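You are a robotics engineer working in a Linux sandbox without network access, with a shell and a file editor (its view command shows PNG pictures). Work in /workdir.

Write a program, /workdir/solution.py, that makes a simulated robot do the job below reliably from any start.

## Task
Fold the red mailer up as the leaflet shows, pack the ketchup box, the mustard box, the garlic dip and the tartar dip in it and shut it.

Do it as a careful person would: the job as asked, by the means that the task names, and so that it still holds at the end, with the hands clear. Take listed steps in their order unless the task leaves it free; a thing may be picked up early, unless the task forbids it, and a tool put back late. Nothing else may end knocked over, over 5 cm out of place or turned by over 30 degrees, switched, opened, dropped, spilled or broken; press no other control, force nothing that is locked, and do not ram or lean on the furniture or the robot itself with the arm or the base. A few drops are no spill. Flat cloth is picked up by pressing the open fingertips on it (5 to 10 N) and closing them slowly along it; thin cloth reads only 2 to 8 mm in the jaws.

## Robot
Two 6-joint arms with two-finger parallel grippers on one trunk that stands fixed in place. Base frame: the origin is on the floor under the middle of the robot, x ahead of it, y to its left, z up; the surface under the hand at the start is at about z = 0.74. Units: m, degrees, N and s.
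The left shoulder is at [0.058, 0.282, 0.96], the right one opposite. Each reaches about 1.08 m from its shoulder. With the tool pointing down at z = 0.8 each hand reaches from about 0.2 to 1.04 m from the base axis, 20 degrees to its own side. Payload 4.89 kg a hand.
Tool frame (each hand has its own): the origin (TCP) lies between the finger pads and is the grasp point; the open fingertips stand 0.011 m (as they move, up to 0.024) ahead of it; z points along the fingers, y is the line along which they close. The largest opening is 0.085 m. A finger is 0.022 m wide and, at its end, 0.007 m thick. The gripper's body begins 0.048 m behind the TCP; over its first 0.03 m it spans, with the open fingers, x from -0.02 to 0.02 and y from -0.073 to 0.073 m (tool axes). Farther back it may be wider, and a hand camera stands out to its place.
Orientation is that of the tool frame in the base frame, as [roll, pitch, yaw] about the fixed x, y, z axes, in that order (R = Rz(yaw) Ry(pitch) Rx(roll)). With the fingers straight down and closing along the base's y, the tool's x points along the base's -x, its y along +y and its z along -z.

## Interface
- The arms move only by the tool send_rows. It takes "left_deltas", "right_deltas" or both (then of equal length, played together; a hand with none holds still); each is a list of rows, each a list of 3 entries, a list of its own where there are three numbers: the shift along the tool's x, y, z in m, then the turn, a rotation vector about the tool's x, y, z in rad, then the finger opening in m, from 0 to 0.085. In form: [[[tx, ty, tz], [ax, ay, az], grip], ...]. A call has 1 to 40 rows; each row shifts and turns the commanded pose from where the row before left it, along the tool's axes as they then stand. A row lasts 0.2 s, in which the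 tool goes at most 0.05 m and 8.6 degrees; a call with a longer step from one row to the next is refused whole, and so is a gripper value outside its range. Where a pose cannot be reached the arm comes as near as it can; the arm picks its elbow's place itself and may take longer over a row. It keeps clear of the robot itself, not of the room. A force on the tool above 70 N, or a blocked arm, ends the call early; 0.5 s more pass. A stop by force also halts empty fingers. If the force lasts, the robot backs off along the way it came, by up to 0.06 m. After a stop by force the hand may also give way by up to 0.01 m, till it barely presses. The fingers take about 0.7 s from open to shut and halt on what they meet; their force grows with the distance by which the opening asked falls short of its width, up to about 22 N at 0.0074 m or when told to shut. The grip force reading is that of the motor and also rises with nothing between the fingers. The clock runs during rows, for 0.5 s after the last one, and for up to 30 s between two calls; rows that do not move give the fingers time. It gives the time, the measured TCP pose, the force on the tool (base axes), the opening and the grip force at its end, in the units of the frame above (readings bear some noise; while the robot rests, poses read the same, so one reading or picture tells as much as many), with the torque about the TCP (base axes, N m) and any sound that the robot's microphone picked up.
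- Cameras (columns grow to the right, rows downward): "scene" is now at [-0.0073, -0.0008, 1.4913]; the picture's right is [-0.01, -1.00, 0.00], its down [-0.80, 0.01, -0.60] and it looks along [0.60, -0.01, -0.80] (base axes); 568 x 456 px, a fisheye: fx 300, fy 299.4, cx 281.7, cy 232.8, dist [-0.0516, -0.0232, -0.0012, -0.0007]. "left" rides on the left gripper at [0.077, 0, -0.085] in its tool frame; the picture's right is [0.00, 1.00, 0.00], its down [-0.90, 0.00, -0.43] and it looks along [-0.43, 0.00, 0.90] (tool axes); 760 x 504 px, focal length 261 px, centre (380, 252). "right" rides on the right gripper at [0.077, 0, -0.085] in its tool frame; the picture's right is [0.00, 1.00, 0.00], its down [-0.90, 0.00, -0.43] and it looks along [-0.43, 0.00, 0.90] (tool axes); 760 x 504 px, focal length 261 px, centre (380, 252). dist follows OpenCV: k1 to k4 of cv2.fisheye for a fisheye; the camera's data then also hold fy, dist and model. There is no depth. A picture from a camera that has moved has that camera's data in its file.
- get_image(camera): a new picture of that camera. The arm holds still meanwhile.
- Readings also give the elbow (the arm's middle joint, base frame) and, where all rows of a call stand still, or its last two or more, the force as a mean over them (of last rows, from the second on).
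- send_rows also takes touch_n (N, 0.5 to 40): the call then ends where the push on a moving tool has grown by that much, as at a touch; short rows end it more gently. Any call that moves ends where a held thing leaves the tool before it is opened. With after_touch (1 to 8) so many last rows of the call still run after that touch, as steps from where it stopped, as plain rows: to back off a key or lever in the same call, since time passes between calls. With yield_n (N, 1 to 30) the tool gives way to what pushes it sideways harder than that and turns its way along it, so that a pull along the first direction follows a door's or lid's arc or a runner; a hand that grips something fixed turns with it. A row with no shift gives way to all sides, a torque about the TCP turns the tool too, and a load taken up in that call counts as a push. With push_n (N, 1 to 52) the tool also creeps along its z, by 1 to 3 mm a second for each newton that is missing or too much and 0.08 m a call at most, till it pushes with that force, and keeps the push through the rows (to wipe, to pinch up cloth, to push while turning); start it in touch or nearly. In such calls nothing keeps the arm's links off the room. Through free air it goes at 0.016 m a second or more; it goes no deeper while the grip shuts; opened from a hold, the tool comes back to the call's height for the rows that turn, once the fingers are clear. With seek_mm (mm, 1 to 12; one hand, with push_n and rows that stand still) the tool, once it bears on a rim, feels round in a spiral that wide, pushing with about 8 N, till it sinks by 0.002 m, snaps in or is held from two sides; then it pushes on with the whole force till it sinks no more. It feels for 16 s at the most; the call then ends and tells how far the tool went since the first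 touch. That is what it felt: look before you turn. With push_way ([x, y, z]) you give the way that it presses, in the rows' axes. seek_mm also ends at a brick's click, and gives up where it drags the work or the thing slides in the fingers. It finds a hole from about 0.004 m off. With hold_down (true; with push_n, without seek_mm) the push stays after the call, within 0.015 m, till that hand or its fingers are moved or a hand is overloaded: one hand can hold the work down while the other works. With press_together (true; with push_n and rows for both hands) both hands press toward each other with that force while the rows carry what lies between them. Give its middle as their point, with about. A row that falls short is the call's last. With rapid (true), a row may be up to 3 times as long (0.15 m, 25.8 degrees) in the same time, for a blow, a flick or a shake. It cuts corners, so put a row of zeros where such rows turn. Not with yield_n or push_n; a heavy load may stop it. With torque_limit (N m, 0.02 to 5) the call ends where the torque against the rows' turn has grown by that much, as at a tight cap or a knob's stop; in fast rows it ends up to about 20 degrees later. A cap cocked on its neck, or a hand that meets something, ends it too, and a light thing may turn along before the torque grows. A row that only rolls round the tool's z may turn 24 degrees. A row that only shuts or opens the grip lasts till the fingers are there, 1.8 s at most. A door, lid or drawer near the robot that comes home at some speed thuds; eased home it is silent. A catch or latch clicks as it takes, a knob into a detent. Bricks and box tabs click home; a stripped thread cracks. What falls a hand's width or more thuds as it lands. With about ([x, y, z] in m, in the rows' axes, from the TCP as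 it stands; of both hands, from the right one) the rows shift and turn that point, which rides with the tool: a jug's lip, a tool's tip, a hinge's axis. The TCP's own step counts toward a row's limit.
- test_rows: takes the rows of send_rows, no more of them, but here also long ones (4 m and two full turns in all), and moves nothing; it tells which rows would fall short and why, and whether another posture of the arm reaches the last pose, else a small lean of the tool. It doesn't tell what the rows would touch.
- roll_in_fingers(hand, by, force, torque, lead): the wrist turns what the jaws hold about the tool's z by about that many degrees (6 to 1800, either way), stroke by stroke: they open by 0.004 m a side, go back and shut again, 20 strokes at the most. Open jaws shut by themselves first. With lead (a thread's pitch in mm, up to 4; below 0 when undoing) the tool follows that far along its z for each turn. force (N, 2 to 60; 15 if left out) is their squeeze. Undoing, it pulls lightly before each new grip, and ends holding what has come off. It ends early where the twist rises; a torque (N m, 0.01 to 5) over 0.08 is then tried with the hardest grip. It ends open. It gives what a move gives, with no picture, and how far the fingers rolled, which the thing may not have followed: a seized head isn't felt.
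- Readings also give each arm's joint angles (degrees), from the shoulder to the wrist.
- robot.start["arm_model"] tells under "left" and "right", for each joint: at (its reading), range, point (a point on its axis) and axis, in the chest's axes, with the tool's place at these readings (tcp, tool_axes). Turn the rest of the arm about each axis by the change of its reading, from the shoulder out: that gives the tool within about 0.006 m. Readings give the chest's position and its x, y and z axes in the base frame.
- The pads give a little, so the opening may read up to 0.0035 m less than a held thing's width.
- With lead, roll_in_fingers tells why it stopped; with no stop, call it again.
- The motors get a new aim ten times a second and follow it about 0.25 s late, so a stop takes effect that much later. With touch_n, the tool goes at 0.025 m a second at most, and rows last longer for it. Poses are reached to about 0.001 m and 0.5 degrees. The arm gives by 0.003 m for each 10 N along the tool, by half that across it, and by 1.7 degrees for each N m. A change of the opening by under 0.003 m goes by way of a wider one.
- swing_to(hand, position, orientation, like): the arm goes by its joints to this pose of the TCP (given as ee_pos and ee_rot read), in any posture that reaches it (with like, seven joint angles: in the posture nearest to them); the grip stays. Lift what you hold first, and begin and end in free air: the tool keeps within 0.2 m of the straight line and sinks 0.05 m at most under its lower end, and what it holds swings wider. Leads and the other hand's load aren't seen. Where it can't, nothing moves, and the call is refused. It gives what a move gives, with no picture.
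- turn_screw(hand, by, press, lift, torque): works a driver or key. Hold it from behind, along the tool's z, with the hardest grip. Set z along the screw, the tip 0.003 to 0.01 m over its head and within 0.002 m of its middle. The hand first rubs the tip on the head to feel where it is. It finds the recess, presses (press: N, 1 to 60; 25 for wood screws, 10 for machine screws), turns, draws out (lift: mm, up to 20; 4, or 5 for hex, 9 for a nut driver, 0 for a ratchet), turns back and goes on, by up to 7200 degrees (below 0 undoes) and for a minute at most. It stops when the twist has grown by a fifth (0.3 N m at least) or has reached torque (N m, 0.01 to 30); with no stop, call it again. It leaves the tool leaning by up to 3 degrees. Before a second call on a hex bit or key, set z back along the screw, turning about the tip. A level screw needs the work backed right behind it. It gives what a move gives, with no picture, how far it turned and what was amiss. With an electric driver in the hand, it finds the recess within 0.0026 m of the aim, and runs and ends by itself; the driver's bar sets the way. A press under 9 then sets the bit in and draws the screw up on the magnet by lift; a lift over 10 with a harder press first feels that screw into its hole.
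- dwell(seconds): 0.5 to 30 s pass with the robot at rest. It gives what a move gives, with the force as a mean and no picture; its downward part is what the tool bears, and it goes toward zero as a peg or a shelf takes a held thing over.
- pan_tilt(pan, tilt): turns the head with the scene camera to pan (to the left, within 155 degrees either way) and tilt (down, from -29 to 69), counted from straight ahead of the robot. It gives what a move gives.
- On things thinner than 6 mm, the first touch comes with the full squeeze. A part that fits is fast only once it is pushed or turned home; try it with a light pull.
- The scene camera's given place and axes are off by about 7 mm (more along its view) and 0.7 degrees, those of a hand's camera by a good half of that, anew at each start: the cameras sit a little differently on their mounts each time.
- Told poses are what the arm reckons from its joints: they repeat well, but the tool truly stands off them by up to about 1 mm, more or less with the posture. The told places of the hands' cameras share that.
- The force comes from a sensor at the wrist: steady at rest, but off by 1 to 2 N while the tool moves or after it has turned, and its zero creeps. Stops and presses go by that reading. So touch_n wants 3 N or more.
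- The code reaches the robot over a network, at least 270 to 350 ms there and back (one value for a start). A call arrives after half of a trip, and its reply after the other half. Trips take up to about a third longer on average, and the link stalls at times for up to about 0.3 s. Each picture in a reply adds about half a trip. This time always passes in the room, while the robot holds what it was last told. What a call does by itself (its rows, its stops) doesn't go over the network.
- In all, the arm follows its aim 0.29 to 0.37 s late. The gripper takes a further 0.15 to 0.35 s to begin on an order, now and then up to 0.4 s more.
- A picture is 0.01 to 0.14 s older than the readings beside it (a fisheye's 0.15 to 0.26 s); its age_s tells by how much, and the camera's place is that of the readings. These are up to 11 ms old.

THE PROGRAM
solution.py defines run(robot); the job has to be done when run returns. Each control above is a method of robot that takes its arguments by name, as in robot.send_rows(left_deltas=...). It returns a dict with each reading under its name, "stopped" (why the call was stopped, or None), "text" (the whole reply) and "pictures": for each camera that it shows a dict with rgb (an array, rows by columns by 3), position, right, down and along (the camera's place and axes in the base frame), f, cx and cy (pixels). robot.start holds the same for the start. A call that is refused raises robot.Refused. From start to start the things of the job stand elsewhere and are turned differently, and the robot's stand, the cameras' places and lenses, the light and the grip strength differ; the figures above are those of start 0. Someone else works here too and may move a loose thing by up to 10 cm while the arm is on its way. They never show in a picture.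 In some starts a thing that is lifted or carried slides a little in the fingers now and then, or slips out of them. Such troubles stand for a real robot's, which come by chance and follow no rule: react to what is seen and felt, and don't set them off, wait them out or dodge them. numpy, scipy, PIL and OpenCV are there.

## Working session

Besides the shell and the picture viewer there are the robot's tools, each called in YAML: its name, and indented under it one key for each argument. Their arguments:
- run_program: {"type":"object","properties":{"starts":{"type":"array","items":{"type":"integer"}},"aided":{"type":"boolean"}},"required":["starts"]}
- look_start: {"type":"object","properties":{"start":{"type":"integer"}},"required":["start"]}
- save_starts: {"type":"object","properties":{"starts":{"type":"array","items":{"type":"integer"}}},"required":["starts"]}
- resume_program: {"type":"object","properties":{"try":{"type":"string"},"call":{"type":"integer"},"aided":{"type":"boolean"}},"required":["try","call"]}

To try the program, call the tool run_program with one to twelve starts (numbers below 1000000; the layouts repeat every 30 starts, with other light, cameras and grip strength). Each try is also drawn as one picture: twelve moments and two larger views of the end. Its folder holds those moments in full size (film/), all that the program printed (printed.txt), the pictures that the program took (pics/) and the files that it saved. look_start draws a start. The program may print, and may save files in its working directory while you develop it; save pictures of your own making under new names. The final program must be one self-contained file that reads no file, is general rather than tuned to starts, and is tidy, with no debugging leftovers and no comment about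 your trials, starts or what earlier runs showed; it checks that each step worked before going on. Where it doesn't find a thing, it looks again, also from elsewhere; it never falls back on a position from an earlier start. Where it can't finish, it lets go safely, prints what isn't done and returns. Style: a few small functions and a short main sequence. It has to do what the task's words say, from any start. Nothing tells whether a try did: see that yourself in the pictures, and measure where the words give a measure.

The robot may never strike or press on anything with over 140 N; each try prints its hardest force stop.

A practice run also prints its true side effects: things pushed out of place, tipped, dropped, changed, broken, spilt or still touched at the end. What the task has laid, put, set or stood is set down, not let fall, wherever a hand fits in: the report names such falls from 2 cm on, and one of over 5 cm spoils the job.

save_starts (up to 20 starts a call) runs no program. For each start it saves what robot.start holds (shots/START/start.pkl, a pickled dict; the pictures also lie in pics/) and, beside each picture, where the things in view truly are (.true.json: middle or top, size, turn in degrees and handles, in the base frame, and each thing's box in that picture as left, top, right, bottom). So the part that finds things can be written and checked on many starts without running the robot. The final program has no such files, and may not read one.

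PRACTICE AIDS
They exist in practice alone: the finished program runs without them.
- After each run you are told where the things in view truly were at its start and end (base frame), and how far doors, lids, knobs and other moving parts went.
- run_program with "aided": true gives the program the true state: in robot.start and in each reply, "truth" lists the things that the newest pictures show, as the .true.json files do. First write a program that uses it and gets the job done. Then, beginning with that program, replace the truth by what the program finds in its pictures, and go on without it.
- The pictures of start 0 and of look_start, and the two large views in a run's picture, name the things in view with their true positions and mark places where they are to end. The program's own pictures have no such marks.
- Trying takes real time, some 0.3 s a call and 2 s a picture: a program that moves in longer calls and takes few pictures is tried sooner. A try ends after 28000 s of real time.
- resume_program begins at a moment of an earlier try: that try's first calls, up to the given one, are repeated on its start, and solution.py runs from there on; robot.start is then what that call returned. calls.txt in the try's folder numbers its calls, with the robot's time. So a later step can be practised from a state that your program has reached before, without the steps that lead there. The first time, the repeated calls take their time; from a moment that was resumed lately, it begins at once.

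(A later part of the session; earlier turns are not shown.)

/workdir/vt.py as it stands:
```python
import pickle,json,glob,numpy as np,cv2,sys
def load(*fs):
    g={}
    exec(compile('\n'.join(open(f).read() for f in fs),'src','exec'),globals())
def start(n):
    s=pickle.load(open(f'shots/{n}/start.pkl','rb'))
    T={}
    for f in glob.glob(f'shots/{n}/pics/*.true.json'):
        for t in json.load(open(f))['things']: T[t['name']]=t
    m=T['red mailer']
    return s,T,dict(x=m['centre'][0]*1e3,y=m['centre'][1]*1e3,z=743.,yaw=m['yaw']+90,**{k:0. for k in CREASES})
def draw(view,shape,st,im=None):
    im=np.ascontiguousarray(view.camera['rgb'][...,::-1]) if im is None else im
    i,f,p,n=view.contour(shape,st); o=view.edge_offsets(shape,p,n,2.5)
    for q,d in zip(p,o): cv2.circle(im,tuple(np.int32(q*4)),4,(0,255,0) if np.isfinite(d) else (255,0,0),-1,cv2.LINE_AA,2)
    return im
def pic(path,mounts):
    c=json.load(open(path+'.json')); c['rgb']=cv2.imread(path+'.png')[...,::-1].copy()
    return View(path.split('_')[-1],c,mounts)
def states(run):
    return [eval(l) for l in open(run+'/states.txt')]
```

```bash
cd /workdir && ls && wc -l src/*.py && cat src/e_pack.py
```

```text
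__pycache__
cal.py
dev
dev_ok049
dry.py
dry2.py
dry3.py
dry4.py
dry5.py
ed.py
lay.py
lg.sh
mk.sh
mkdrop.py
mont.py
pics
rect.py
rl.py
rs.py
runs
shots
sm.sh
solution.py
src
src_058
src_067
src_070
src_077
src_078
src_084
start0
th.py
top.py
vt.py
yw.py
z1.py
z10.py
z2.py
z3.py
z4.py
z5.py
z6.py
z7.py
z8.py
z9.py
  118 src/a_model.py
  131 src/b_see.py
  298 src/c_rig.py
  211 src/d_fold.py
  182 src/e_pack.py
   91 src/f_shut.py
   90 src/g_main.py
 1121 total


# ---------------------------------------------------------------- packing

def sauce(colour, height, length, width=None):
    outline = ([(u * length / 2, v * width / 2) for u, v in ((-1, -1), (-1, 1), (1, 1), (1, -1))] if width else
               [(length / 2 * cos(a), length / 2 * sin(a)) for a in range(0, 360, 18)])
    return Shape({'body': (None, None, outline)}, height, colour, stride=6)


# Each sauce: its shape, its width in the jaws, and its place in the mailer.
SAUCES = {'ketchup box': (sauce('red', 20, 75, 50), 50, (2, -33)),
          'mustard box': (sauce('yellow', 21, 110, 28), 28, (4, 22)),
          'garlic dip': (sauce('green', 16, 52), 51.5, (34, 34)),
          'tartar dip': (sauce('blue', 16, 52), 51.5, (-25, 34))}
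SAUCE_SLACK = {'x': 10, 'y': 10, 'z': 8, 'yaw': 8}
GRIP_DEPTH = 12.5


def blobs(view, shape):
    """Rough states of all the patches of a sauce's colour and size."""
    mask = np.uint8(sample(view.colour[shape.colour], view.project(GROUND + UP * 22), -1) > 0)
    area = cv2.contourArea(np.float32(shape.panels['body'][2]))
    for patch in cv2.findContours(cv2.dilate(mask, np.ones((2, 2))), cv2.RETR_EXTERNAL, cv2.CHAIN_APPROX_NONE)[0]:
        (x, y), (a, b), yaw = cv2.minAreaRect(np.float32(GROUND[patch[:, 0, 1], patch[:, 0, 0], :2]))
        if 0.6 < a * b / area < 2.5:
            yield {'x': x, 'y': y, 'z': TABLE + 26, 'yaw': yaw + 90 * (b > a)}


def labelled(view, shape, item):
    """Whether lettering shows on its top. Glare hides it, and the leaflet's drawings have none."""
    middle = np.array([(u, v, 0) for u in np.linspace(-0.6, 0.6, 21) for v in np.linspace(-0.5, 0.5, 13)])
    middle[:, :2] *= np.max(shape.panels['body'][2], 0)
    pixels = view.project([item[k] for k in 'xyz'] + middle @ turn(UP, item['yaw']).T)
    return np.log(sample(np.mean(view.camera['rgb'], -1), pixels, 0) + 10).std() > 0.11


def find_sauce(rig, shape):
    """Looks from one place after another, beside the mailer and above it, till two views agree on the sauce."""
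    views, found = [], []
    for u, v in ((0, -400), (0, -540), (-110, -470), (-90, -300), (0, -190), (0, -50), (110, -330), (110, -470), (30, -680)):
        rig.move({'right': Tip(np.array([u, v, 280]), DOWN, 85)})
        views.append(rig.view('right'))
        for pair in ([view, views[-1]] for view in views[:-1]):
            for item in (fit(shape, pair, blob, SAUCE_SLACK, (8, 5, 3)) for view in pair for blob in blobs(view, shape)):
                if 12 < item['z'] - TABLE < 55:
                    doubt = 0 if all(labelled(view, shape, item) for view in pair) else 0.25
                    found.append((agreement(shape, pair, item) - doubt, item, pair))
        best, item, pair = max(found, key=lambda f: f[0], default=(0, None, None))
        if best > 0.89 - 0.03 * len(views):
            return item, pair
    raise Failed('it is not in sight')


def grasp_at(rig, item, w):
    """The grip across a sauce, with the wrist leaning toward the hand's camera."""
    frame, origin = rig.frame()
    camera = turn(UP, wrap(item['yaw'] - rig.mailer['yaw'], 180)) @ -U
    return Tip(frame.T @ ([item[k] for k in 'xyz'] - origin) - UP * GRIP_DEPTH, leaning(camera, item.get('lean', 0), camera), w)


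def choose_grasp(rig, shape, item, view):
    """The sauce with the turn and the lean of a grip within reach. A lean keeps the hand off the lid."""
    yaws = [item['yaw']]
    if len(shape.panels['body'][2]) > 4:
        yaws = sorted(rig.mailer['yaw'] + np.array([0, 30, -30, 60, -60, 85, -85]), key=lambda yaw: clutter(view, shape, item, yaw))
    for trial in ({**item, 'yaw': yaw, 'lean': lean} for lean in (10, 2, -6) for yaw in yaws):
        grasp = grasp_at(rig, trial, 60)
        if rig.reaches('right', [grasp + UP * 200, grasp + (-10, 0, -5)]):
            return trial
    raise Failed('it is out of reach')


def lower(rig, tip):
    """Takes the right hand down to a pose, feeling its way, and gives how far above it the hand ended."""
    rig.move({'right': tip}, speed=25, touch=5)
    return rig.at('right').p[2] - tip.p[2]


def draw_clear(rig, grasp):
    """Feels which finger has landed on a neighbour, and draws the sauce away from that side by its top."""
    idle = np.array(rig.reply['right_ft_torque'])
    rig.move({'right': rig.at('right') + UP * -3}, speed=25)
    away = grasp.R[:, 1] * 15 * np.sign((rig.reply['right_ft_torque'] - idle) @ rig.aim['right'].R[:, 0])
    rig.move({'right': rig.at('right') + UP * 30}, speed=60)
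    rig.grip(['right'], 0)
    top = replace(grasp, w=0) + UP * (GRIP_DEPTH - 2)
    rig.move({'right': [top + UP * 12, top, top + away, top + away + UP * 12]}, speed=25)


def pick(rig, shape, width, item, views):
    grasp = grasp_at(rig, item, width + 15)
    rig.move({'right': [grasp + UP * 200, grasp + UP * (32 if abs(grasp.p[1]) > 150 else 85)]})
    close = rig.view('right')
    item = fit(shape, [*views, close], item, SAUCE_SLACK, (8, 5, 3))
    if agreement(shape, [close], item, 5) < 0.45:
        raise Failed('it has been moved')
    grasp = grasp_at(rig, item, width + 15)
    rig.move({'right': grasp + UP * 24}, speed=60)
    short = lower(rig, grasp)
    if short > 7:
        draw_clear(rig, grasp)
        raise Failed('something is in the way of the fingers')
    # A grip that reads too wide has caught the tray's rim as well, and is taken again higher up.
    for rise in (0, 3, 6, 8)[int(short > 0.1):]:
        rig.move({'right': grasp + UP * rise}, speed=25)
        rig.grip(['right'], width, squeeze=True)
        if rig.at('right').w < width + 1.5:
            return grasp.p - rig.at('right').p
        rig.grip(['right'], grasp.w)
    raise Failed('the jaws catch something else with it')


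def clutter(view, shape, item, yaw):
    """How much of other sauces shows where the fingers would go down beside a dip."""
    spots = [(u, side * v, 0) for u in (-14, 0, 14) for v in (36, 46) for side in (1, -1)]
    pixels = view.project([item[k] for k in 'xyz'] + np.array(spots) @ turn(UP, yaw).T)
    return sum((sample(c, pixels, -1) > 0).sum() for k, c in view.colour.items() if k not in ('wood', shape.colour))


def slippage(rig, shape, offset):
    """Where the grip point of the held sauce now is from the fingertips."""
    frame, origin = rig.frame()
    held = rig.at('right')
    x, y, z = origin + frame @ (held.p + offset + UP * GRIP_DEPTH)
    views = [rig.view('right')]
    item = fit(shape, views, {'x': x, 'y': y, 'z': z, 'yaw': rig.mailer['yaw']}, {'x': 8, 'y': 1, 'z': 4}, (24, 14, 7, 4))
    seen = (grasp_at(rig, item, 0).p - held.p) * (1, 0, 1)
    distinct = shape.colour != MAILER.colour and agreement(shape, views, item, 5) > 0.4
    return seen if distinct and np.linalg.norm(seen - offset) > 6 else offset


def set_down(rig, spot):
    """Lowers the held sauce till it stands and lets it go."""
    rig.move({'right': [spot + UP * 82, spot + UP * 30]}, speed=80)
    if lower(rig, spot + UP * -5) > 32:
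        raise Failed('something is under it')
    rig.move({'right': rig.at('right') + UP * 1.5}, speed=40)
    rig.grip(['right'], spot.w + 7)
    rig.move({'right': [rig.at('right') + UP * z for z in (5, 20, 110)]}, speed=120)


def pack(rig, name):
    """Takes a sauce from wherever it lies to its place in the mailer."""
    shape, width, place = SAUCES[name]
    item, views = find_sauce(rig, shape)
    item = choose_grasp(rig, shape, item, views[0])
    offset = pick(rig, shape, width, item, views)
    home = rig.at('right')
    spot = Tip(np.array([*place, 23.5 - GRIP_DEPTH]), leaning(-U, item['lean'], -U), home.w, True)
    offset = spot.R @ home.R.T @ offset
    try:
        beside = replace(spot, p=np.array([0, -190, 62])) if home.p[1] < -190 else home + UP * 48
        rig.move({'right': [home + UP * 48, beside, beside + UP * 40, spot + UP * 92]}, speed=120)
        confirm(rig, 'left')
        set_down(rig, spot + -slippage(rig, shape, offset))
    except Failed:
        if rig.holds('right'):
            rig.move({'right': [rig.at('right') + UP * 60, home + UP * 110]})
            set_down(rig, home)
        raise


def make_room(rig):
    """Pushes the two boxes together and aside, but not into the way of the lid's wing."""
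    def at(v, z):
        return Tip(np.array([3, v, z]), leaning(-U, 10, -U))

    rig.move({'right': [at(56, 130), at(56, 35)]})
    lower(rig, at(56, 10))
    rig.move({'right': rig.at('right') + V * -56}, speed=40)
    rig.move({'right': [rig.at('right') + (0, 5, z) for z in (3, 110)]})


def is_packed(rig, name):
    """Whether the sauce shows on the mailer's floor: by its colour, or by its label if it is red itself."""
    rig.grip(HANDS, 0)
    views, colour = look(rig), SAUCES[name][0].colour
    frame, origin = rig.frame()
    floor = origin + np.array([(u, v, 23) for u in range(-54, 58, 2) for v in range(-92, 93, 2)]) @ frame.T
    maps = [-view.colour[colour] if colour == MAILER.colour else view.colour[colour] for view in views]
    return max(np.mean(sample(m, view.project(floor), -1) > 0) for view, m in zip(views, maps)) > 0.025
```

```bash
cd /workdir && cat z10.py && cat mk.sh
```

```text
"""replays all recorded picks under variants"""
import vt,glob,sys,cv2,json,re,pickle,numpy as np
vt.load(*sorted(glob.glob('src/*.py'))); from vt import *
from multiprocessing import Pool
def picks(d):
    L=[l for l in open(d+'/log.txt')]; F=[]
    for i,l in enumerate(L):
        if l.startswith('   found') and 'err' in l:
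            a,e=[np.array(eval(x)) for x in re.findall(r'\[.*?\]',l)]
            F.append((a,a-e,'=[' in L[i+1]))
    seqs=[]; cur=[]
    for f in sorted(glob.glob(d+'/pics/*_right.json'))[6:]:
        c=json.load(open(f)); z=c['position'][2]
        if 1.105<z<1.13: cur.append(f[:-5])
        else:
            if len(cur)>1: seqs.append((cur,f[:-5]))
            cur=[]
    return seqs,F
def one(d):
    out=[]; mounts=states(d)[-1][2]; seqs,F=picks(d)
    for cur,close in seqs:
        cl=pic(close,mounts); tip=cl.centre+cl.axes@np.array([0,0.9*77-0.43*135,0.43*77+0.9*135])
        a,true,moved=min(F,key=lambda f:np.linalg.norm(f[0][:2]-tip[:2]))
        if moved or np.linalg.norm(a[:2]-tip[:2])>12: continue
        name=max(SAUCES,key=lambda k:(overlap(SAUCES[k][0],[cl],dict(zip(('x','y','z','yaw'),true))))); shape=SAUCES[name][0]; res=[]
        for var in VARS:
            vt.COLOURS['yellow']=[(-0.3,var.get('gb',0.35)),(var.get('rg',0.4),9)]; sl={**SAUCE_SLACK,'z':var.get('z',8)}
            views=[pic(f,mounts) for f in cur[:4]]; cl=pic(close,mounts); found=[]
            for n in range(1,len(views)):
                for pair in ([v,views[n]] for v in views[:n]):
                    for it in (fit(shape,pair,{**b,'z':740+var.get('z0',26)},sl,(8,5,3)) for v in pair for b in blobs(v,shape) if np.hypot(b['x']-a[0],b['y']-a[1])<30):
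                        found.append((agreement(shape,pair,it),it,pair))
                if found and max(f[0] for f in found)>0.86-0.03*n: break
            if not found: res.append([99]*6); continue
            ag,it,pair=max(found,key=lambda f:f[0])
            it2=fit(shape,[*pair,cl],it,SAUCE_SLACK,var.get('r',(8,5,3)))
            E=lambda it:[np.hypot(it['x']-true[0],it['y']-true[1]),it['z']-true[2]]
            res.append(E(it)+[ag]+E(it2)+[agreement(shape,[cl],it2,5)])
        out.append((d[5:],name[:3],np.array(res)))
    return out
VARS=eval(sys.argv[1])
R=sum(Pool(2).map(one,[d for r in sys.argv[2:] for d in glob.glob(f'runs/{r}_*') if 'found' in open(d+'/log.txt').read()]),[])
print(len(R))
np.set_printoptions(precision=2,suppress=True,linewidth=200)
for i,v in enumerate(VARS):
    for k in ('ket','mus','gar','tar'):
        A=np.array([r[2][i] for r in R if r[1]==k]); print(v,k,'mean',A.mean(0),'max',abs(A).max(0)[[0,1,3,4]],'minag',A.min(0)[[2,5]])
for d,k,r in R:
    if (abs(r[:,[0,1,3,4]])>6).any(): print(d,k,r.round(1).tolist())
#!/bin/bash
cd /workdir; cat src/*.py "$@" > solution.py; python3 -m py_compile solution.py; date +%T
```

```bash
cd /workdir && cat src/a_model.py src/b_see.py
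```

```text
"""Folds the red mailer, packs the four sauces in it and shuts it.

Lengths are in mm and angles in degrees. Hand poses are given in the mailer's frame: its origin is on
the table under the middle of the mailer's floor, U points to the lid, V to the left and UP upward.
"""
import re
from contextlib import suppress
from dataclasses import dataclass, replace

import cv2
import numpy as np
from scipy.ndimage import map_coordinates
from scipy.spatial.transform import Rotation

U, V, UP = np.eye(3)
TABLE = 740.0
HANDS = ('left', 'right')
OUT = {'left': V, 'right': -V}
OTHER = {'left': 'right', 'right': 'left'}


class Failed(Exception):
    """A step did not come out as it should."""


# ---------------------------------------------------------------- geometry

def sin(a):
    return np.sin(np.radians(a))


def cos(a):
    return np.cos(np.radians(a))


def wrap(a, period=360):
    return (a + period / 2) % period - period / 2


def unit(v):
    return np.asarray(v, float) / np.linalg.norm(v, axis=-1, keepdims=True)


def turn(axis, a):
    return cv2.Rodrigues(unit(axis) * np.radians(a))[0]


def axes(z, x):
    """Tool axes with the fingers along z and the camera on the side x."""
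    z = unit(z)
    x = unit(x - z * (x @ z))
    return np.column_stack([x, np.cross(z, x), z])


def leaning(toward, a, camera):
    """Tool axes with the fingers down and the wrist leaning by a toward a level direction."""
    return turn(np.cross(UP, toward), a) @ axes(-UP, camera)


# ---------------------------------------------------------------- shapes of the things

class Shape:
    """Flat convex panels joined by creases. A state holds x, y, the top's z, yaw and each crease's angle."""

    def __init__(self, panels, thickness, colour, ground=None, stride=8):
        self.panels, self.half = panels, thickness / 2
        self.colour, self.ground, self.stride = colour, ground, stride

    def place(self, state):
        """Each panel's corners in the base frame, and the step from there to either of its faces."""
        frames = {None: (turn(UP, state['yaw']), np.array([state['x'], state['y'], state['z'] - self.half]))}
        placed = []
        for name, (parent, hinge, outline) in self.panels.items():
            R, t = frames[parent]
            if parent:
                fold = turn(np.cross(hinge, UP), state[name])
                R, t = R @ fold, t + R @ (hinge - fold @ hinge)
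            frames[name] = R, t
            placed.append((np.array(outline) @ R[:, :2].T + t, R[:, 2] * self.half))
        return placed

    def rim(self, state, gap=6):
        """Points along all the panels' edges, with each one's direction and step to the faces."""
        parts = []
        for (corners, step), (_, _, outline) in zip(self.place(state), self.panels.values()):
            lengths = np.linalg.norm(np.roll(outline, -1, 0) - outline, axis=1)
            marks = np.r_[0, np.cumsum(lengths)]
            share, edge = np.modf(np.interp(np.arange(gap / 2, marks[-1], gap), marks, np.arange(len(marks))))
            along = (np.roll(corners, -1, 0) - corners)[edge.astype(int)]
            parts.append((corners[edge.astype(int)] + along * share[:, None], unit(along), step + 0 * along))
        return [np.vstack(p) for p in zip(*parts)]


def mailer_panels():
    """Each panel of the flat blank: the panel it hangs on, where its crease lies, and its outline."""
    def mirrored(*half):
        return list(half) + [(u, -v) for u, v in reversed(half)]

    panels = {'floor': (None, None, mirrored((-66.5, 108.3), (66.5, 108.3))),
              'front': ('floor', U * -66.5, mirrored((-136, 105), (-66.5, 105))),
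              'back': ('floor', U * 66.5, mirrored((66.5, 105), (135.3, 105))),
              'lid': ('back', U * 135.3, mirrored((135.3, 97), (264.9, 97))),
              'flap': ('lid', U * 264.9, mirrored((264.9, 92), (306, 92), (321.5, 86), (327.3, 70)))}
    ear = [(69.5, 105), (69.5, 167), (118, 167), (131, 143), (133.5, 105)]
    for h in HANDS:
        for name, parent, hinge, outline in (
                ('front ear', 'front', 105, [(-u, v) for u, v in ear]),
                ('back ear', 'back', 105, ear),
                ('wing', 'lid', 97, [(258, 97), (237, 156.5), (192, 156.5), (166, 140), (147, 120), (138, 97)]),
                ('outer', 'floor', 108.3, [(-68, 108.3), (-68, 177.3), (68, 177.3), (68, 108.3)]),
                ('top', f'{h} outer', 177.3, [(-66, 177.3), (-64, 184), (64, 184), (66, 177.3)]),
                ('inner', f'{h} top', 184, [(-64, 184), (-62, 251.5), (62, 251.5), (64, 184)])):
            panels[f'{h} {name}'] = (parent, OUT[h] * hinge, [(u, v * OUT[h][1]) for u, v in outline])
    return panels


MAILER = Shape(mailer_panels(), 3, 'red', ground='wood', stride=16)
CREASES = list(MAILER.panels)[1:]


# ---------------------------------------------------------------- seeing

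# Bounds of log(red / green) and log(green / blue), counted from those of the table top.
COLOURS = {'wood': [(-0.12, -0.14), (0.2, 0.3)], 'red': [(0.28, -0.6), (9, 0.3)],
           'yellow': [(-0.3, 0.35), (0.4, 9)], 'green': [(-9, -0.05), (-0.4, 9)],
           'blue': [(-9, -9), (-0.3, -0.55)]}


class View:
    """A picture with its camera. mounts holds how far each camera sits off its told place."""

    def __init__(self, name, picture, mounts):
        self.name, self.camera, self.mounts = name, picture, mounts
        self.centre = np.array(picture['position']) * 1000
        self.axes = np.column_stack([picture[k] for k in ('right', 'down', 'along')])
        rgb = cv2.GaussianBlur(np.float32(picture['rgb']), (0, 0), 0.8) + 6
        chroma = np.log(rgb[..., :2] / rgb[..., 1:])
        woody = (abs(chroma - (0.2, 0.38)) < 0.2).all(-1) & (rgb[..., 1] > 60)
        chroma -= np.median(chroma[woody], 0) if woody.mean() > 0.02 else (0.2, 0.3)
        red, green, blue = cv2.split(rgb)
        chroma[(red > 255) & (green > np.maximum(215, blue + 18)) & (blue > 120)] = 0  # overexposed wood
        self.colour = {k: np.minimum(chroma - low, high - chroma).min(-1) for k, (low, high) in COLOURS.items()}
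        self.votes = {k: np.float32(c > 0) - (self.colour['wood'] > 0) for k, c in self.colour.items()}

    def project(self, points, state=None):
        mount = np.array([(state or {}).get((self.name, i), self.mounts.get((self.name, i), 0.0)) for i in range(6)])
        seen = ((points - self.centre) @ self.axes - mount[:3]) @ cv2.Rodrigues(np.radians(mount[3:]))[0]
        c = self.camera
        flat = seen[..., :2] / np.maximum(seen[..., 2:], 10)
        if 'dist' in c:
            r = np.linalg.norm(flat, axis=-1, keepdims=True) + 1e-9
            flat *= np.arctan(r) * np.polyval([*c['dist'][::-1], 1], np.arctan(r) ** 2) / r
        return flat * (c['f'], c.get('fy', c['f'])) + (c['cx'], c['cy'])

    def silhouette(self, shape, state):
        mask = np.zeros(self.colour['red'].shape, np.uint8)
        for corners, step in shape.place(state):
            pixels = self.project(np.vstack([corners + step, corners - step]), state)
            cv2.fillConvexPoly(mask, cv2.convexHull(np.int32(pixels.round())), 1)
        return mask

    def contour(self, shape, state):
        """The rim's points that lie on the silhouette: their numbers, faces, pixels and outward normals."""
        points, along, step = shape.rim(state)
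        pixels = self.project(points, state)
        normal = unit((self.project(points + along, state) - pixels + 1e-9)[:, ::-1] * (1, -1))
        index = np.tile(np.arange(len(points)), 2)
        normal = np.vstack([normal, -normal])
        face = np.sign(((self.project(points + step, state) - pixels)[index] * normal).sum(1))[:, None]
        pixels = self.project(points[index] + face * step[index], state)
        beyond = pixels[:, None] + normal[:, None] * np.array([[1.5], [3], [5]])
        clear = (sample(self.silhouette(shape, state), beyond, 1) == 0).all(1)
        return index[clear], face[clear], pixels[clear], normal[clear]

    def edge_offsets(self, shape, pixels, normal, reach):
        """How far along its normal each point is from the nearest edge of the shape's colour."""
        s = np.arange(-reach, reach + 3.1, 0.5)
        line = pixels[:, None] + normal[:, None] * s[:, None]
        inside = sample(self.colour[shape.colour], line, np.nan)
        before, after = inside[:, :-6], inside[:, 1:-5]
        edge = (before > 0) & (after <= 0)
        if shape.ground:
            edge &= sample(self.colour[shape.ground], line[:, 6:], -1) > 0
        offsets = np.where(edge, s[:-6] + 0.5 * before / np.maximum(before - after, 1e-9), np.inf)
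        return offsets[np.arange(len(offsets)), abs(offsets).argmin(1)]


def sample(image, pixels, outside):
    return map_coordinates(image, [pixels[..., 1], pixels[..., 0]], order=1, cval=outside)


def fit(shape, views, state, slack, reaches=(14, 10, 7, 5, 3, 3)):
    """Moves the values named in slack, the more readily the more slack they have, till the outline lies on the edges seen."""
    keys, sigma = list(slack), np.array(list(slack.values()), float)
    start = np.array([state.get(k, 0.0) for k in keys])
    change = np.zeros(len(keys))

    def moved(by):
        return {**state, **dict(zip(keys, start + sigma * by))}

    def outward(trial, contours):
        points, _, step = shape.rim(trial)
        return np.concatenate([(view.project(points[i] + face * step[i], trial) * normal).sum(1)
                               for view, (i, face, _, normal) in zip(views, contours)])

    for reach in reaches:
        contours = [view.contour(shape, moved(change)) for view in views]
        offsets = np.concatenate([v.edge_offsets(shape, *c[2:], reach) for v, c in zip(views, contours)])
        found = np.isfinite(offsets)
        now = outward(moved(change), contours)
        slopes = np.array([outward(moved(change + d), contours) - now for d in np.eye(len(keys)) / 100])[:, found] * 100
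        update = np.zeros(len(keys))
        for _ in range(4):
            weighted = slopes / (1 + ((offsets[found] - update @ slopes) / (reach / 4)) ** 2)
            update = np.linalg.solve(weighted @ slopes.T + np.eye(len(keys)), weighted @ offsets[found] - change)
        change += update
    return moved(change)


def agreement(shape, views, state, reach=2.5):
    """The share of the outline in plain sight that has an edge right on it."""
    hits = in_sight = 0
    for view in views:
        _, _, pixels, normal = view.contour(shape, state)
        hit = np.isfinite(view.edge_offsets(shape, pixels, normal, reach))
        plain = np.maximum(view.colour[shape.colour], view.colour[shape.ground]) if shape.ground else 1 + 0 * view.colour['red']
        hits += hit.sum()
        in_sight += (hit | (np.minimum(*[sample(plain, pixels + d * normal, -1) for d in (-3, 3)]) > 0)).sum()
    return hits / (in_sight + 5)


def overlap(shape, views, state):
    """Pixels of the shape's colour within its silhouette, less those of bare table."""
    return sum(cv2.sumElems(view.votes[shape.colour] * view.silhouette(shape, state))[0] for view in views)


def search(shape, views, state, span, yaws):
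    """The best of the turns, each at the place within span where the most of the shape shows its colour."""
    home = {**state, 'x': 0, 'y': 0, 'yaw': 0}
    points = np.vstack([0.88 * corners + 0.12 * corners.mean(0) + step for corners, step in shape.place(home)])
    steps = np.arange(-span, span + 1, shape.stride)
    spots = np.array([(state['x'] + a, state['y'] + b, 0) for a in steps for b in steps])
    votes = [cv2.GaussianBlur(view.votes[shape.colour], (0, 0), 2) for view in views]
    best = []
    for yaw in yaws:
        placed = spots[:, None] + points @ turn(UP, yaw).T
        x, y, _ = spots[sum(sample(v, view.project(placed), 0).sum(1) for view, v in zip(views, votes)).argmax()]
        best.append({**state, 'x': x, 'y': y, 'yaw': wrap(yaw)})
    return max(best, key=lambda trial: overlap(shape, views, trial))
```

```bash
cd /workdir && cat src/c_rig.py
```

```text
# ---------------------------------------------------------------- moving

@dataclass
class Tip:
    """A hand's pose: the point between its fingertips, its axes, its opening and whether it squeezes."""
    p: np.ndarray
    R: np.ndarray
    w: float = 0
    squeeze: bool = False

    def __add__(self, shift):
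        return replace(self, p=np.add(self.p, shift))

    def back(self, by):
        return self + self.R[:, 2] * -by

    def lead(self):
        """How far the fingertips stand ahead of the TCP."""
        return np.sqrt(57.5 ** 2 - (self.w / 2 - 5.7) ** 2) - 33.5


def rotation_between(a, b):
    return Rotation.from_matrix(a.R.T @ b.R).as_rotvec()


def blend(a, b, t):
    return Tip(a.p + (b.p - a.p) * t, a.R @ cv2.Rodrigues(rotation_between(a, b) * t)[0], a.w + (b.w - a.w) * t, b.squeeze)


def row(a, b):
    opening = 0.0 if b.squeeze else float(np.clip(b.w, 0, 85)) / 1000
    return [(a.R.T @ (b.p - a.p) / 1000).tolist(), rotation_between(a, b).tolist(), opening]


class Rig:
    """The robot, with what it knows of the mailer. aim holds the commanded TCP poses in the base frame."""

    def __init__(self, robot):
        self.robot, self.reply, self.mounts, self.clicks = robot, robot.start, {}, 0
        self.mailer = {'x': 0, 'y': 0, 'z': TABLE + 3, 'yaw': 0, **dict.fromkeys(CREASES, 0)}
        self.aim = {h: self.tcp(h) for h in HANDS}

    def learn(self, state):
        self.mailer = {k: state[k] for k in self.mailer}
        self.mounts.update({k: value for k, value in state.items() if k not in self.mailer})

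    def frame(self):
        return turn(UP, self.mailer['yaw']), np.array([self.mailer['x'], self.mailer['y'], TABLE])

    def to_base(self, tip):
        R, origin = self.frame()
        return replace(tip, p=origin + R @ tip.p, R=R @ tip.R).back(tip.lead())

    def to_mailer(self, tcp):
        R, origin = self.frame()
        return replace(tcp, p=R.T @ (tcp.p - origin), R=R.T @ tcp.R).back(-tcp.lead())

    def tcp(self, h):
        R = Rotation.from_euler('xyz', self.reply[f'{h}_ee_rot'], degrees=True).as_matrix()
        return Tip(np.array(self.reply[f'{h}_ee_pos']) * 1000, R, min(self.reply[f'{h}_width'] * 1000, 85))

    def at(self, h):
        return self.to_mailer(self.aim[h])

    def measured(self, h):
        return self.to_mailer(self.tcp(h))

    def force(self, h):
        return self.frame()[0].T @ self.reply[f'{h}_contact_force']

    def view(self, camera):
        return View(camera, self.robot.get_image(camera=camera)['pictures'][camera], self.mounts)

    def move(self, paths, speed=200, spin=40, touch=None):
        """Takes each hand through its poses, all in step. Tells whether a touch of that force ended it."""
        paths = {h: [path] if isinstance(path, Tip) else path for h, path in paths.items()}
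        last, poses = self.aim, []
        for i in range(max(map(len, paths.values()))):
            goal = {h: self.to_base(path[min(i, len(path) - 1)]) for h, path in paths.items()}
            seconds = max(max(np.linalg.norm(goal[h].p - last[h].p) / speed, abs(goal[h].w - last[h].w) / 100,
                              np.degrees(np.linalg.norm(rotation_between(last[h], goal[h]))) / spin) for h in goal)
            n = int(seconds / 0.2 - 1e-6) + 1
            poses += [{h: blend(last[h], goal[h], (k + 1) / n) for h in goal} for k in range(n)]
            last = goal
        return self.send(poses, **({'touch_n': touch} if touch else {}))

    def send(self, poses, **options):
        for _ in range(8):
            part = [self.aim] + poses[:40]
            rows = {f'{h}_deltas': [row(a[h], b[h]) for a, b in zip(part, part[1:])] for h in poses[0]}
            try:
                self.reply = self.robot.send_rows(**rows, **options)
            except self.robot.Refused as refusal:
                raise Failed(refusal) from None
            self.clicks += self.reply['text'].count('click')
            stop = self.reply['stopped'] or ('out of reach' in self.reply['text'] and 'out of reach')
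            if stop:
                meant = {**self.aim, **part[-1]}
                self.aim = {h: replace(self.tcp(h), w=a.w, squeeze=a.squeeze) for h, a in meant.items()}
                if 'as was asked' in stop:
                    return True
                # Card that slides off a pushing finger also counts as a held thing leaving.
                if 'held thing left' not in stop or any(a.squeeze and not self.holds(h) for h, a in self.aim.items()):
                    raise Failed(stop)
                poses = [{**meant, **pose} for pose in poses[int(re.search(r'row (\d+)', stop + ' row 1')[1]) - 1:]]
                poses[:0] = [{h: blend(replace(self.aim[h], w=a.w), a, t / 4) for h, a in poses[0].items()} for t in (1, 2, 3)]
            else:
                self.aim, poses = {**self.aim, **part[-1]}, poses[40:]
            if not poses:
                return False
        raise Failed('the move keeps stopping')

    def reaches(self, h, path):
        poses = [self.aim[h], *map(self.to_base, path)]
        return 'short' not in self.robot.test_rows(**{f'{h}_deltas': list(map(row, poses, poses[1:]))})['text']

    def grip(self, hands, w, squeeze=False):
        """Sets the opening with the arms at rest. A squeeze has to find something to hold."""
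        self.send([{h: replace(self.aim[h], w=w, squeeze=squeeze) for h in hands}])
        for h in hands if squeeze else ():
            if not self.holds(h):
                raise Failed('the grip missed')
            self.aim[h].w = self.tcp(h).w

    def holds(self, h):
        return self.aim[h].squeeze and self.tcp(h).w > self.aim[h].w / 3


# ---------------------------------------------------------------- keeping track of the mailer

DOWN = axes(-UP, -U)
POSE_SLACK = {'x': 10, 'y': 10, 'yaw': 3}


def mount_slack(cameras):
    return {(c, i): size * (2 if c == 'scene' else 1) for c in cameras for i, size in enumerate((4, 4, 5, 0.4, 0.4, 0.4))}


def sweep(views, state, before, expected):
    """The likeliest angles of the creases that were to move. One that hardly shows stays as expected."""
    def merit(trial):
        return overlap(MAILER, views, trial) - 5 * sum(abs(trial[k] - a) for k, a in expected.items())

    shares = np.linspace(0, 1.1, 12)
    state = max(({**state, **{k: before[k] + t * (a - before[k]) for k, a in expected.items()}} for t in shares), key=merit)
    for k, a in expected.items():
        state = max([state] + [{**state, k: angle} for angle in (before[k], *shares * a)], key=merit)
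    return state


def read_mailer(views, before, expected):
    """The mailer's state in these views, after a step that should have brought some creases to the expected angles."""
    slack = {**POSE_SLACK, **{k: 2 if k in expected else 0.4 for k in CREASES if before[k] or k in expected}}

    def settle(guess):
        return fit(MAILER, views, sweep(views, fit(MAILER, views, guess, slack, (30, 24, 18, 14, 10, 7)), before, expected), slack)

    fits = [settle({**before, **expected})]
    if agreement(MAILER, views, fits[0]) < 0.7:
        fits += [settle(search(MAILER, views, guess, 130, guess['yaw'] + np.arange(-40, 41, 5)))
                 for guess in (before, {**before, **expected})]
    return max(fits, key=lambda s: agreement(MAILER, views, s))


def look(rig, expected=None):
    """Raises both hands beside the mailer and measures its place and its creases."""
    # Cut edges have the table's colour, so standing walls are seen from where the front one's foot shows.
    u = -65 if {**rig.mailer, **(expected or {})}['back'] > 20 else 40
    for height, spread in ((200, 170), (290, 150)):
        rig.move({h: Tip(U * u + OUT[h] * spread + UP * height, DOWN, rig.aim[h].w) for h in HANDS})
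        views = [rig.view(h) for h in HANDS]
        state = read_mailer(views, rig.mailer, expected or {})
        if agreement(MAILER, views, state) > 0.6:
            rig.mailer = state
            return views
    raise Failed('the mailer cannot be made out')


def confirm(rig, h):
    """A last glance from a hand that is about to touch: the mailer has to be where it was."""
    view = rig.view(h)
    state = fit(MAILER, [view], rig.mailer, POSE_SLACK, (14, 7, 4))
    if agreement(MAILER, [view], state) < 0.45 or max(abs(state[k] - rig.mailer[k]) for k in POSE_SLACK) > 7:
        raise Failed('the mailer has been moved')
    return view


def survey(rig):
    """Finds the flat blank anywhere on the table, and gives the views of all three cameras."""
    rig.mailer.update(x=0, y=0, yaw=0)
    for x, y, pan in ((480, 100, 12), (560, 220, 30), (420, -50, -10)):
        rig.move({h: Tip(OUT[h] * 230 + (x, y, 300), DOWN, 85) for h in HANDS})
        rig.robot.pan_tilt(pan=pan, tilt=55)
        views = [rig.view(c) for c in ('scene', *HANDS)]
        state = search(MAILER, views[:1], {**rig.mailer, 'x': 550, 'y': y}, 400, np.arange(0, 360, 6))
        state = fit(MAILER, views[:1], state, {'x': 30, 'y': 30, 'yaw': 10})
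        state = fit(MAILER, views, state, {**POSE_SLACK, **mount_slack(v.name for v in views)}, (20, 14, 10, 7, 5, 3))
        if agreement(MAILER, views, state) > 0.7:
            rig.learn(state)
            return views
    raise Failed('the flat mailer is not in sight')


def calibrate(rig):
    """Learns how the cameras sit, from views of the flat blank with the wrists turned three ways."""
    views = []
    for camera in (-V, V, -U):
        rig.move({h: [Tip(U * 30 + OUT[h] * 150 + UP * 200, R, 85) for R in (DOWN, axes(-UP, camera))] for h in HANDS})
        views += [rig.view(h) for h in HANDS]
    views.append(rig.view('scene'))
    state = fit(MAILER, views, rig.mailer, {**POSE_SLACK, **mount_slack(v.name for v in views)}, (20, 14, 10, 7, 5, 3, 2, 2))
    if agreement(MAILER, views, state) < 0.85:
        raise Failed('the views of the blank disagree')
    rig.learn(state)


# ---------------------------------------------------------------- laying the blank out

BALANCE = U * 70
CELL = 5
GROUND = np.stack(np.meshgrid(np.arange(0, 1200, CELL), np.arange(-700, 900, CELL), TABLE, indexing='ij'), -1)[:, :, 0]


def table_room(views, blank):
    """For each cell of GROUND, how far the bare table, or the blank on it, reaches to every side."""
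    bare = np.zeros(GROUND.shape[:2], np.uint8)
    front = 0
    for view in views:
        pixels = view.project(GROUND)
        card = cv2.dilate(sample(view.silhouette(MAILER, blank), pixels, 0), np.ones((3, 3)))
        bare |= card | (sample(view.colour['wood'], pixels, -1) > 0)
        # The floor may have the table's colour, but the table's front edge shows as a step all across.
        light = np.log(np.dstack([sample(c, pixels, np.nan) for c in cv2.split(np.float32(view.camera['rgb']) + 6)]))
        light[cv2.dilate(card, np.ones((7, 7))) > 0] = np.nan
        stepped = (abs(light[2:] - light[:-2]).max(-1) > 0.2).sum(1) * CELL > 400
        front = max([front, *np.flatnonzero(stepped & (GROUND[1:-1, 0, 0] < blank['x'])) + 1])
    bare[:front + 1] = 0
    bare = cv2.medianBlur(bare, 5)
    return CELL * (cv2.distanceTransform(bare, cv2.DIST_L2, 3) - cv2.distanceTransform(1 - bare, cv2.DIST_L2, 3))


def work_place(views, blank):
    """Where the blank, lid away from the robot, has bare table all round it and on its way there."""
    room = table_room(views, blank)
    rim = MAILER.rim({**blank, 'x': 0, 'y': 0, 'yaw': 0}, 25)[0] - BALANCE
    start = np.array([blank['x'], blank['y'], 0]) + turn(UP, blank['yaw']) @ BALANCE

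    def crowding(points, margin):
        return np.max(margin - map_coordinates(room, ((points - GROUND[0, 0])[:, :2] / CELL).T, order=1), initial=0)

    def cost(place):
        way = [start + t * (place + BALANCE - start) + rim @ turn(UP, blank['yaw'] * (1 - t)).T for t in np.linspace(0.2, 1, 9)]
        tight = [crowding(points[points[:, 0] > place[0] - 100], 25) for points in way]
        fingers = place + np.array([(-160, -80, 0), (385, 0, 0), (0, 280, 0), (0, -280, 0), (125, -260, 0)])
        return max(tight) + 3 * np.mean(tight) + 2 * crowding(fingers, 30) + np.linalg.norm(place - (460, 220, 0)) / 10

    # Far to the left, the right arm has little room between the left shoulder and the end of its reach.
    return min((np.array([x, y, 0]) for x in range(450, 571, 10) for y in range(150, 331, 10)
                if 450 + (y - 260) * 0.5 <= x <= 490 + (330 - y) * 1.2), key=cost)


def caging(h, corner, shift, by):
    """A hand's way: down into its inside corner of the blank, along with the blank, and out again."""
    spot = corner * OUT[h][1]
    apart, wide = turn(UP, by / 2) @ unit(spot), np.sign(spot) * 9
    # Tilted both ways, the fingertips glide on one corner and do not snag.
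    cage = Tip(spot + UP * 1.2, leaning(apart, -10, apart) @ turn(U, 7))
    slide = [replace(cage, p=BALANCE + shift * t + turn(UP, by * t) @ (cage.p - BALANCE)) for t in np.linspace(0, 1, 16)]
    return [cage + wide + UP * z for z in (120, 14, 0)] + slide + [slide[-1] + turn(UP, by) @ wide + UP * z for z in (4, 120)]


def slide_blank(rig, goal, yaw):
    """Cages the blank between shut fingertips in two opposite inside corners and slides its BALANCE to the goal."""
    frame, origin = rig.frame()
    shift, by = frame.T @ (goal - origin) * (1, 1, 0) - BALANCE, wrap(yaw - rig.mailer['yaw'])
    corner = max((U * u + V * v for u in (82.5, -82.5) for v in (181, -181)), key=lambda c: turn(UP, yaw - by / 2) @ c @ (1, 6, 0))
    ways = {h: caging(h, corner, shift, by) for h in HANDS}
    rig.move({h: ways[h][:2] for h in HANDS})
    confirm(rig, 'scene')
    rig.move({h: ways[h][2:4] for h in HANDS}, speed=25)
    rig.move({h: ways[h][3:-2] for h in HANDS}, speed=50)
    rig.move({h: ways[h][-2:] for h in HANDS})


def lay_out(rig):
    """Brings the flat blank to its work place."""
    views = survey(rig)
    place, yaw = work_place(views, rig.mailer), rig.mailer['yaw']
    frame, origin = rig.frame()
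    start = origin + frame @ BALANCE
    for t in np.linspace(0, 1, int(abs(yaw) / 56) + 2)[1:]:
        slide_blank(rig, start + t * (place + BALANCE - start), yaw * (1 - t))
        survey(rig)
    calibrate(rig)
    if np.hypot(rig.mailer['x'] - place[0], rig.mailer['y'] - place[1]) > 20 or abs(rig.mailer['yaw']) > 8:
        raise Failed('the blank did not follow the fingers')
```

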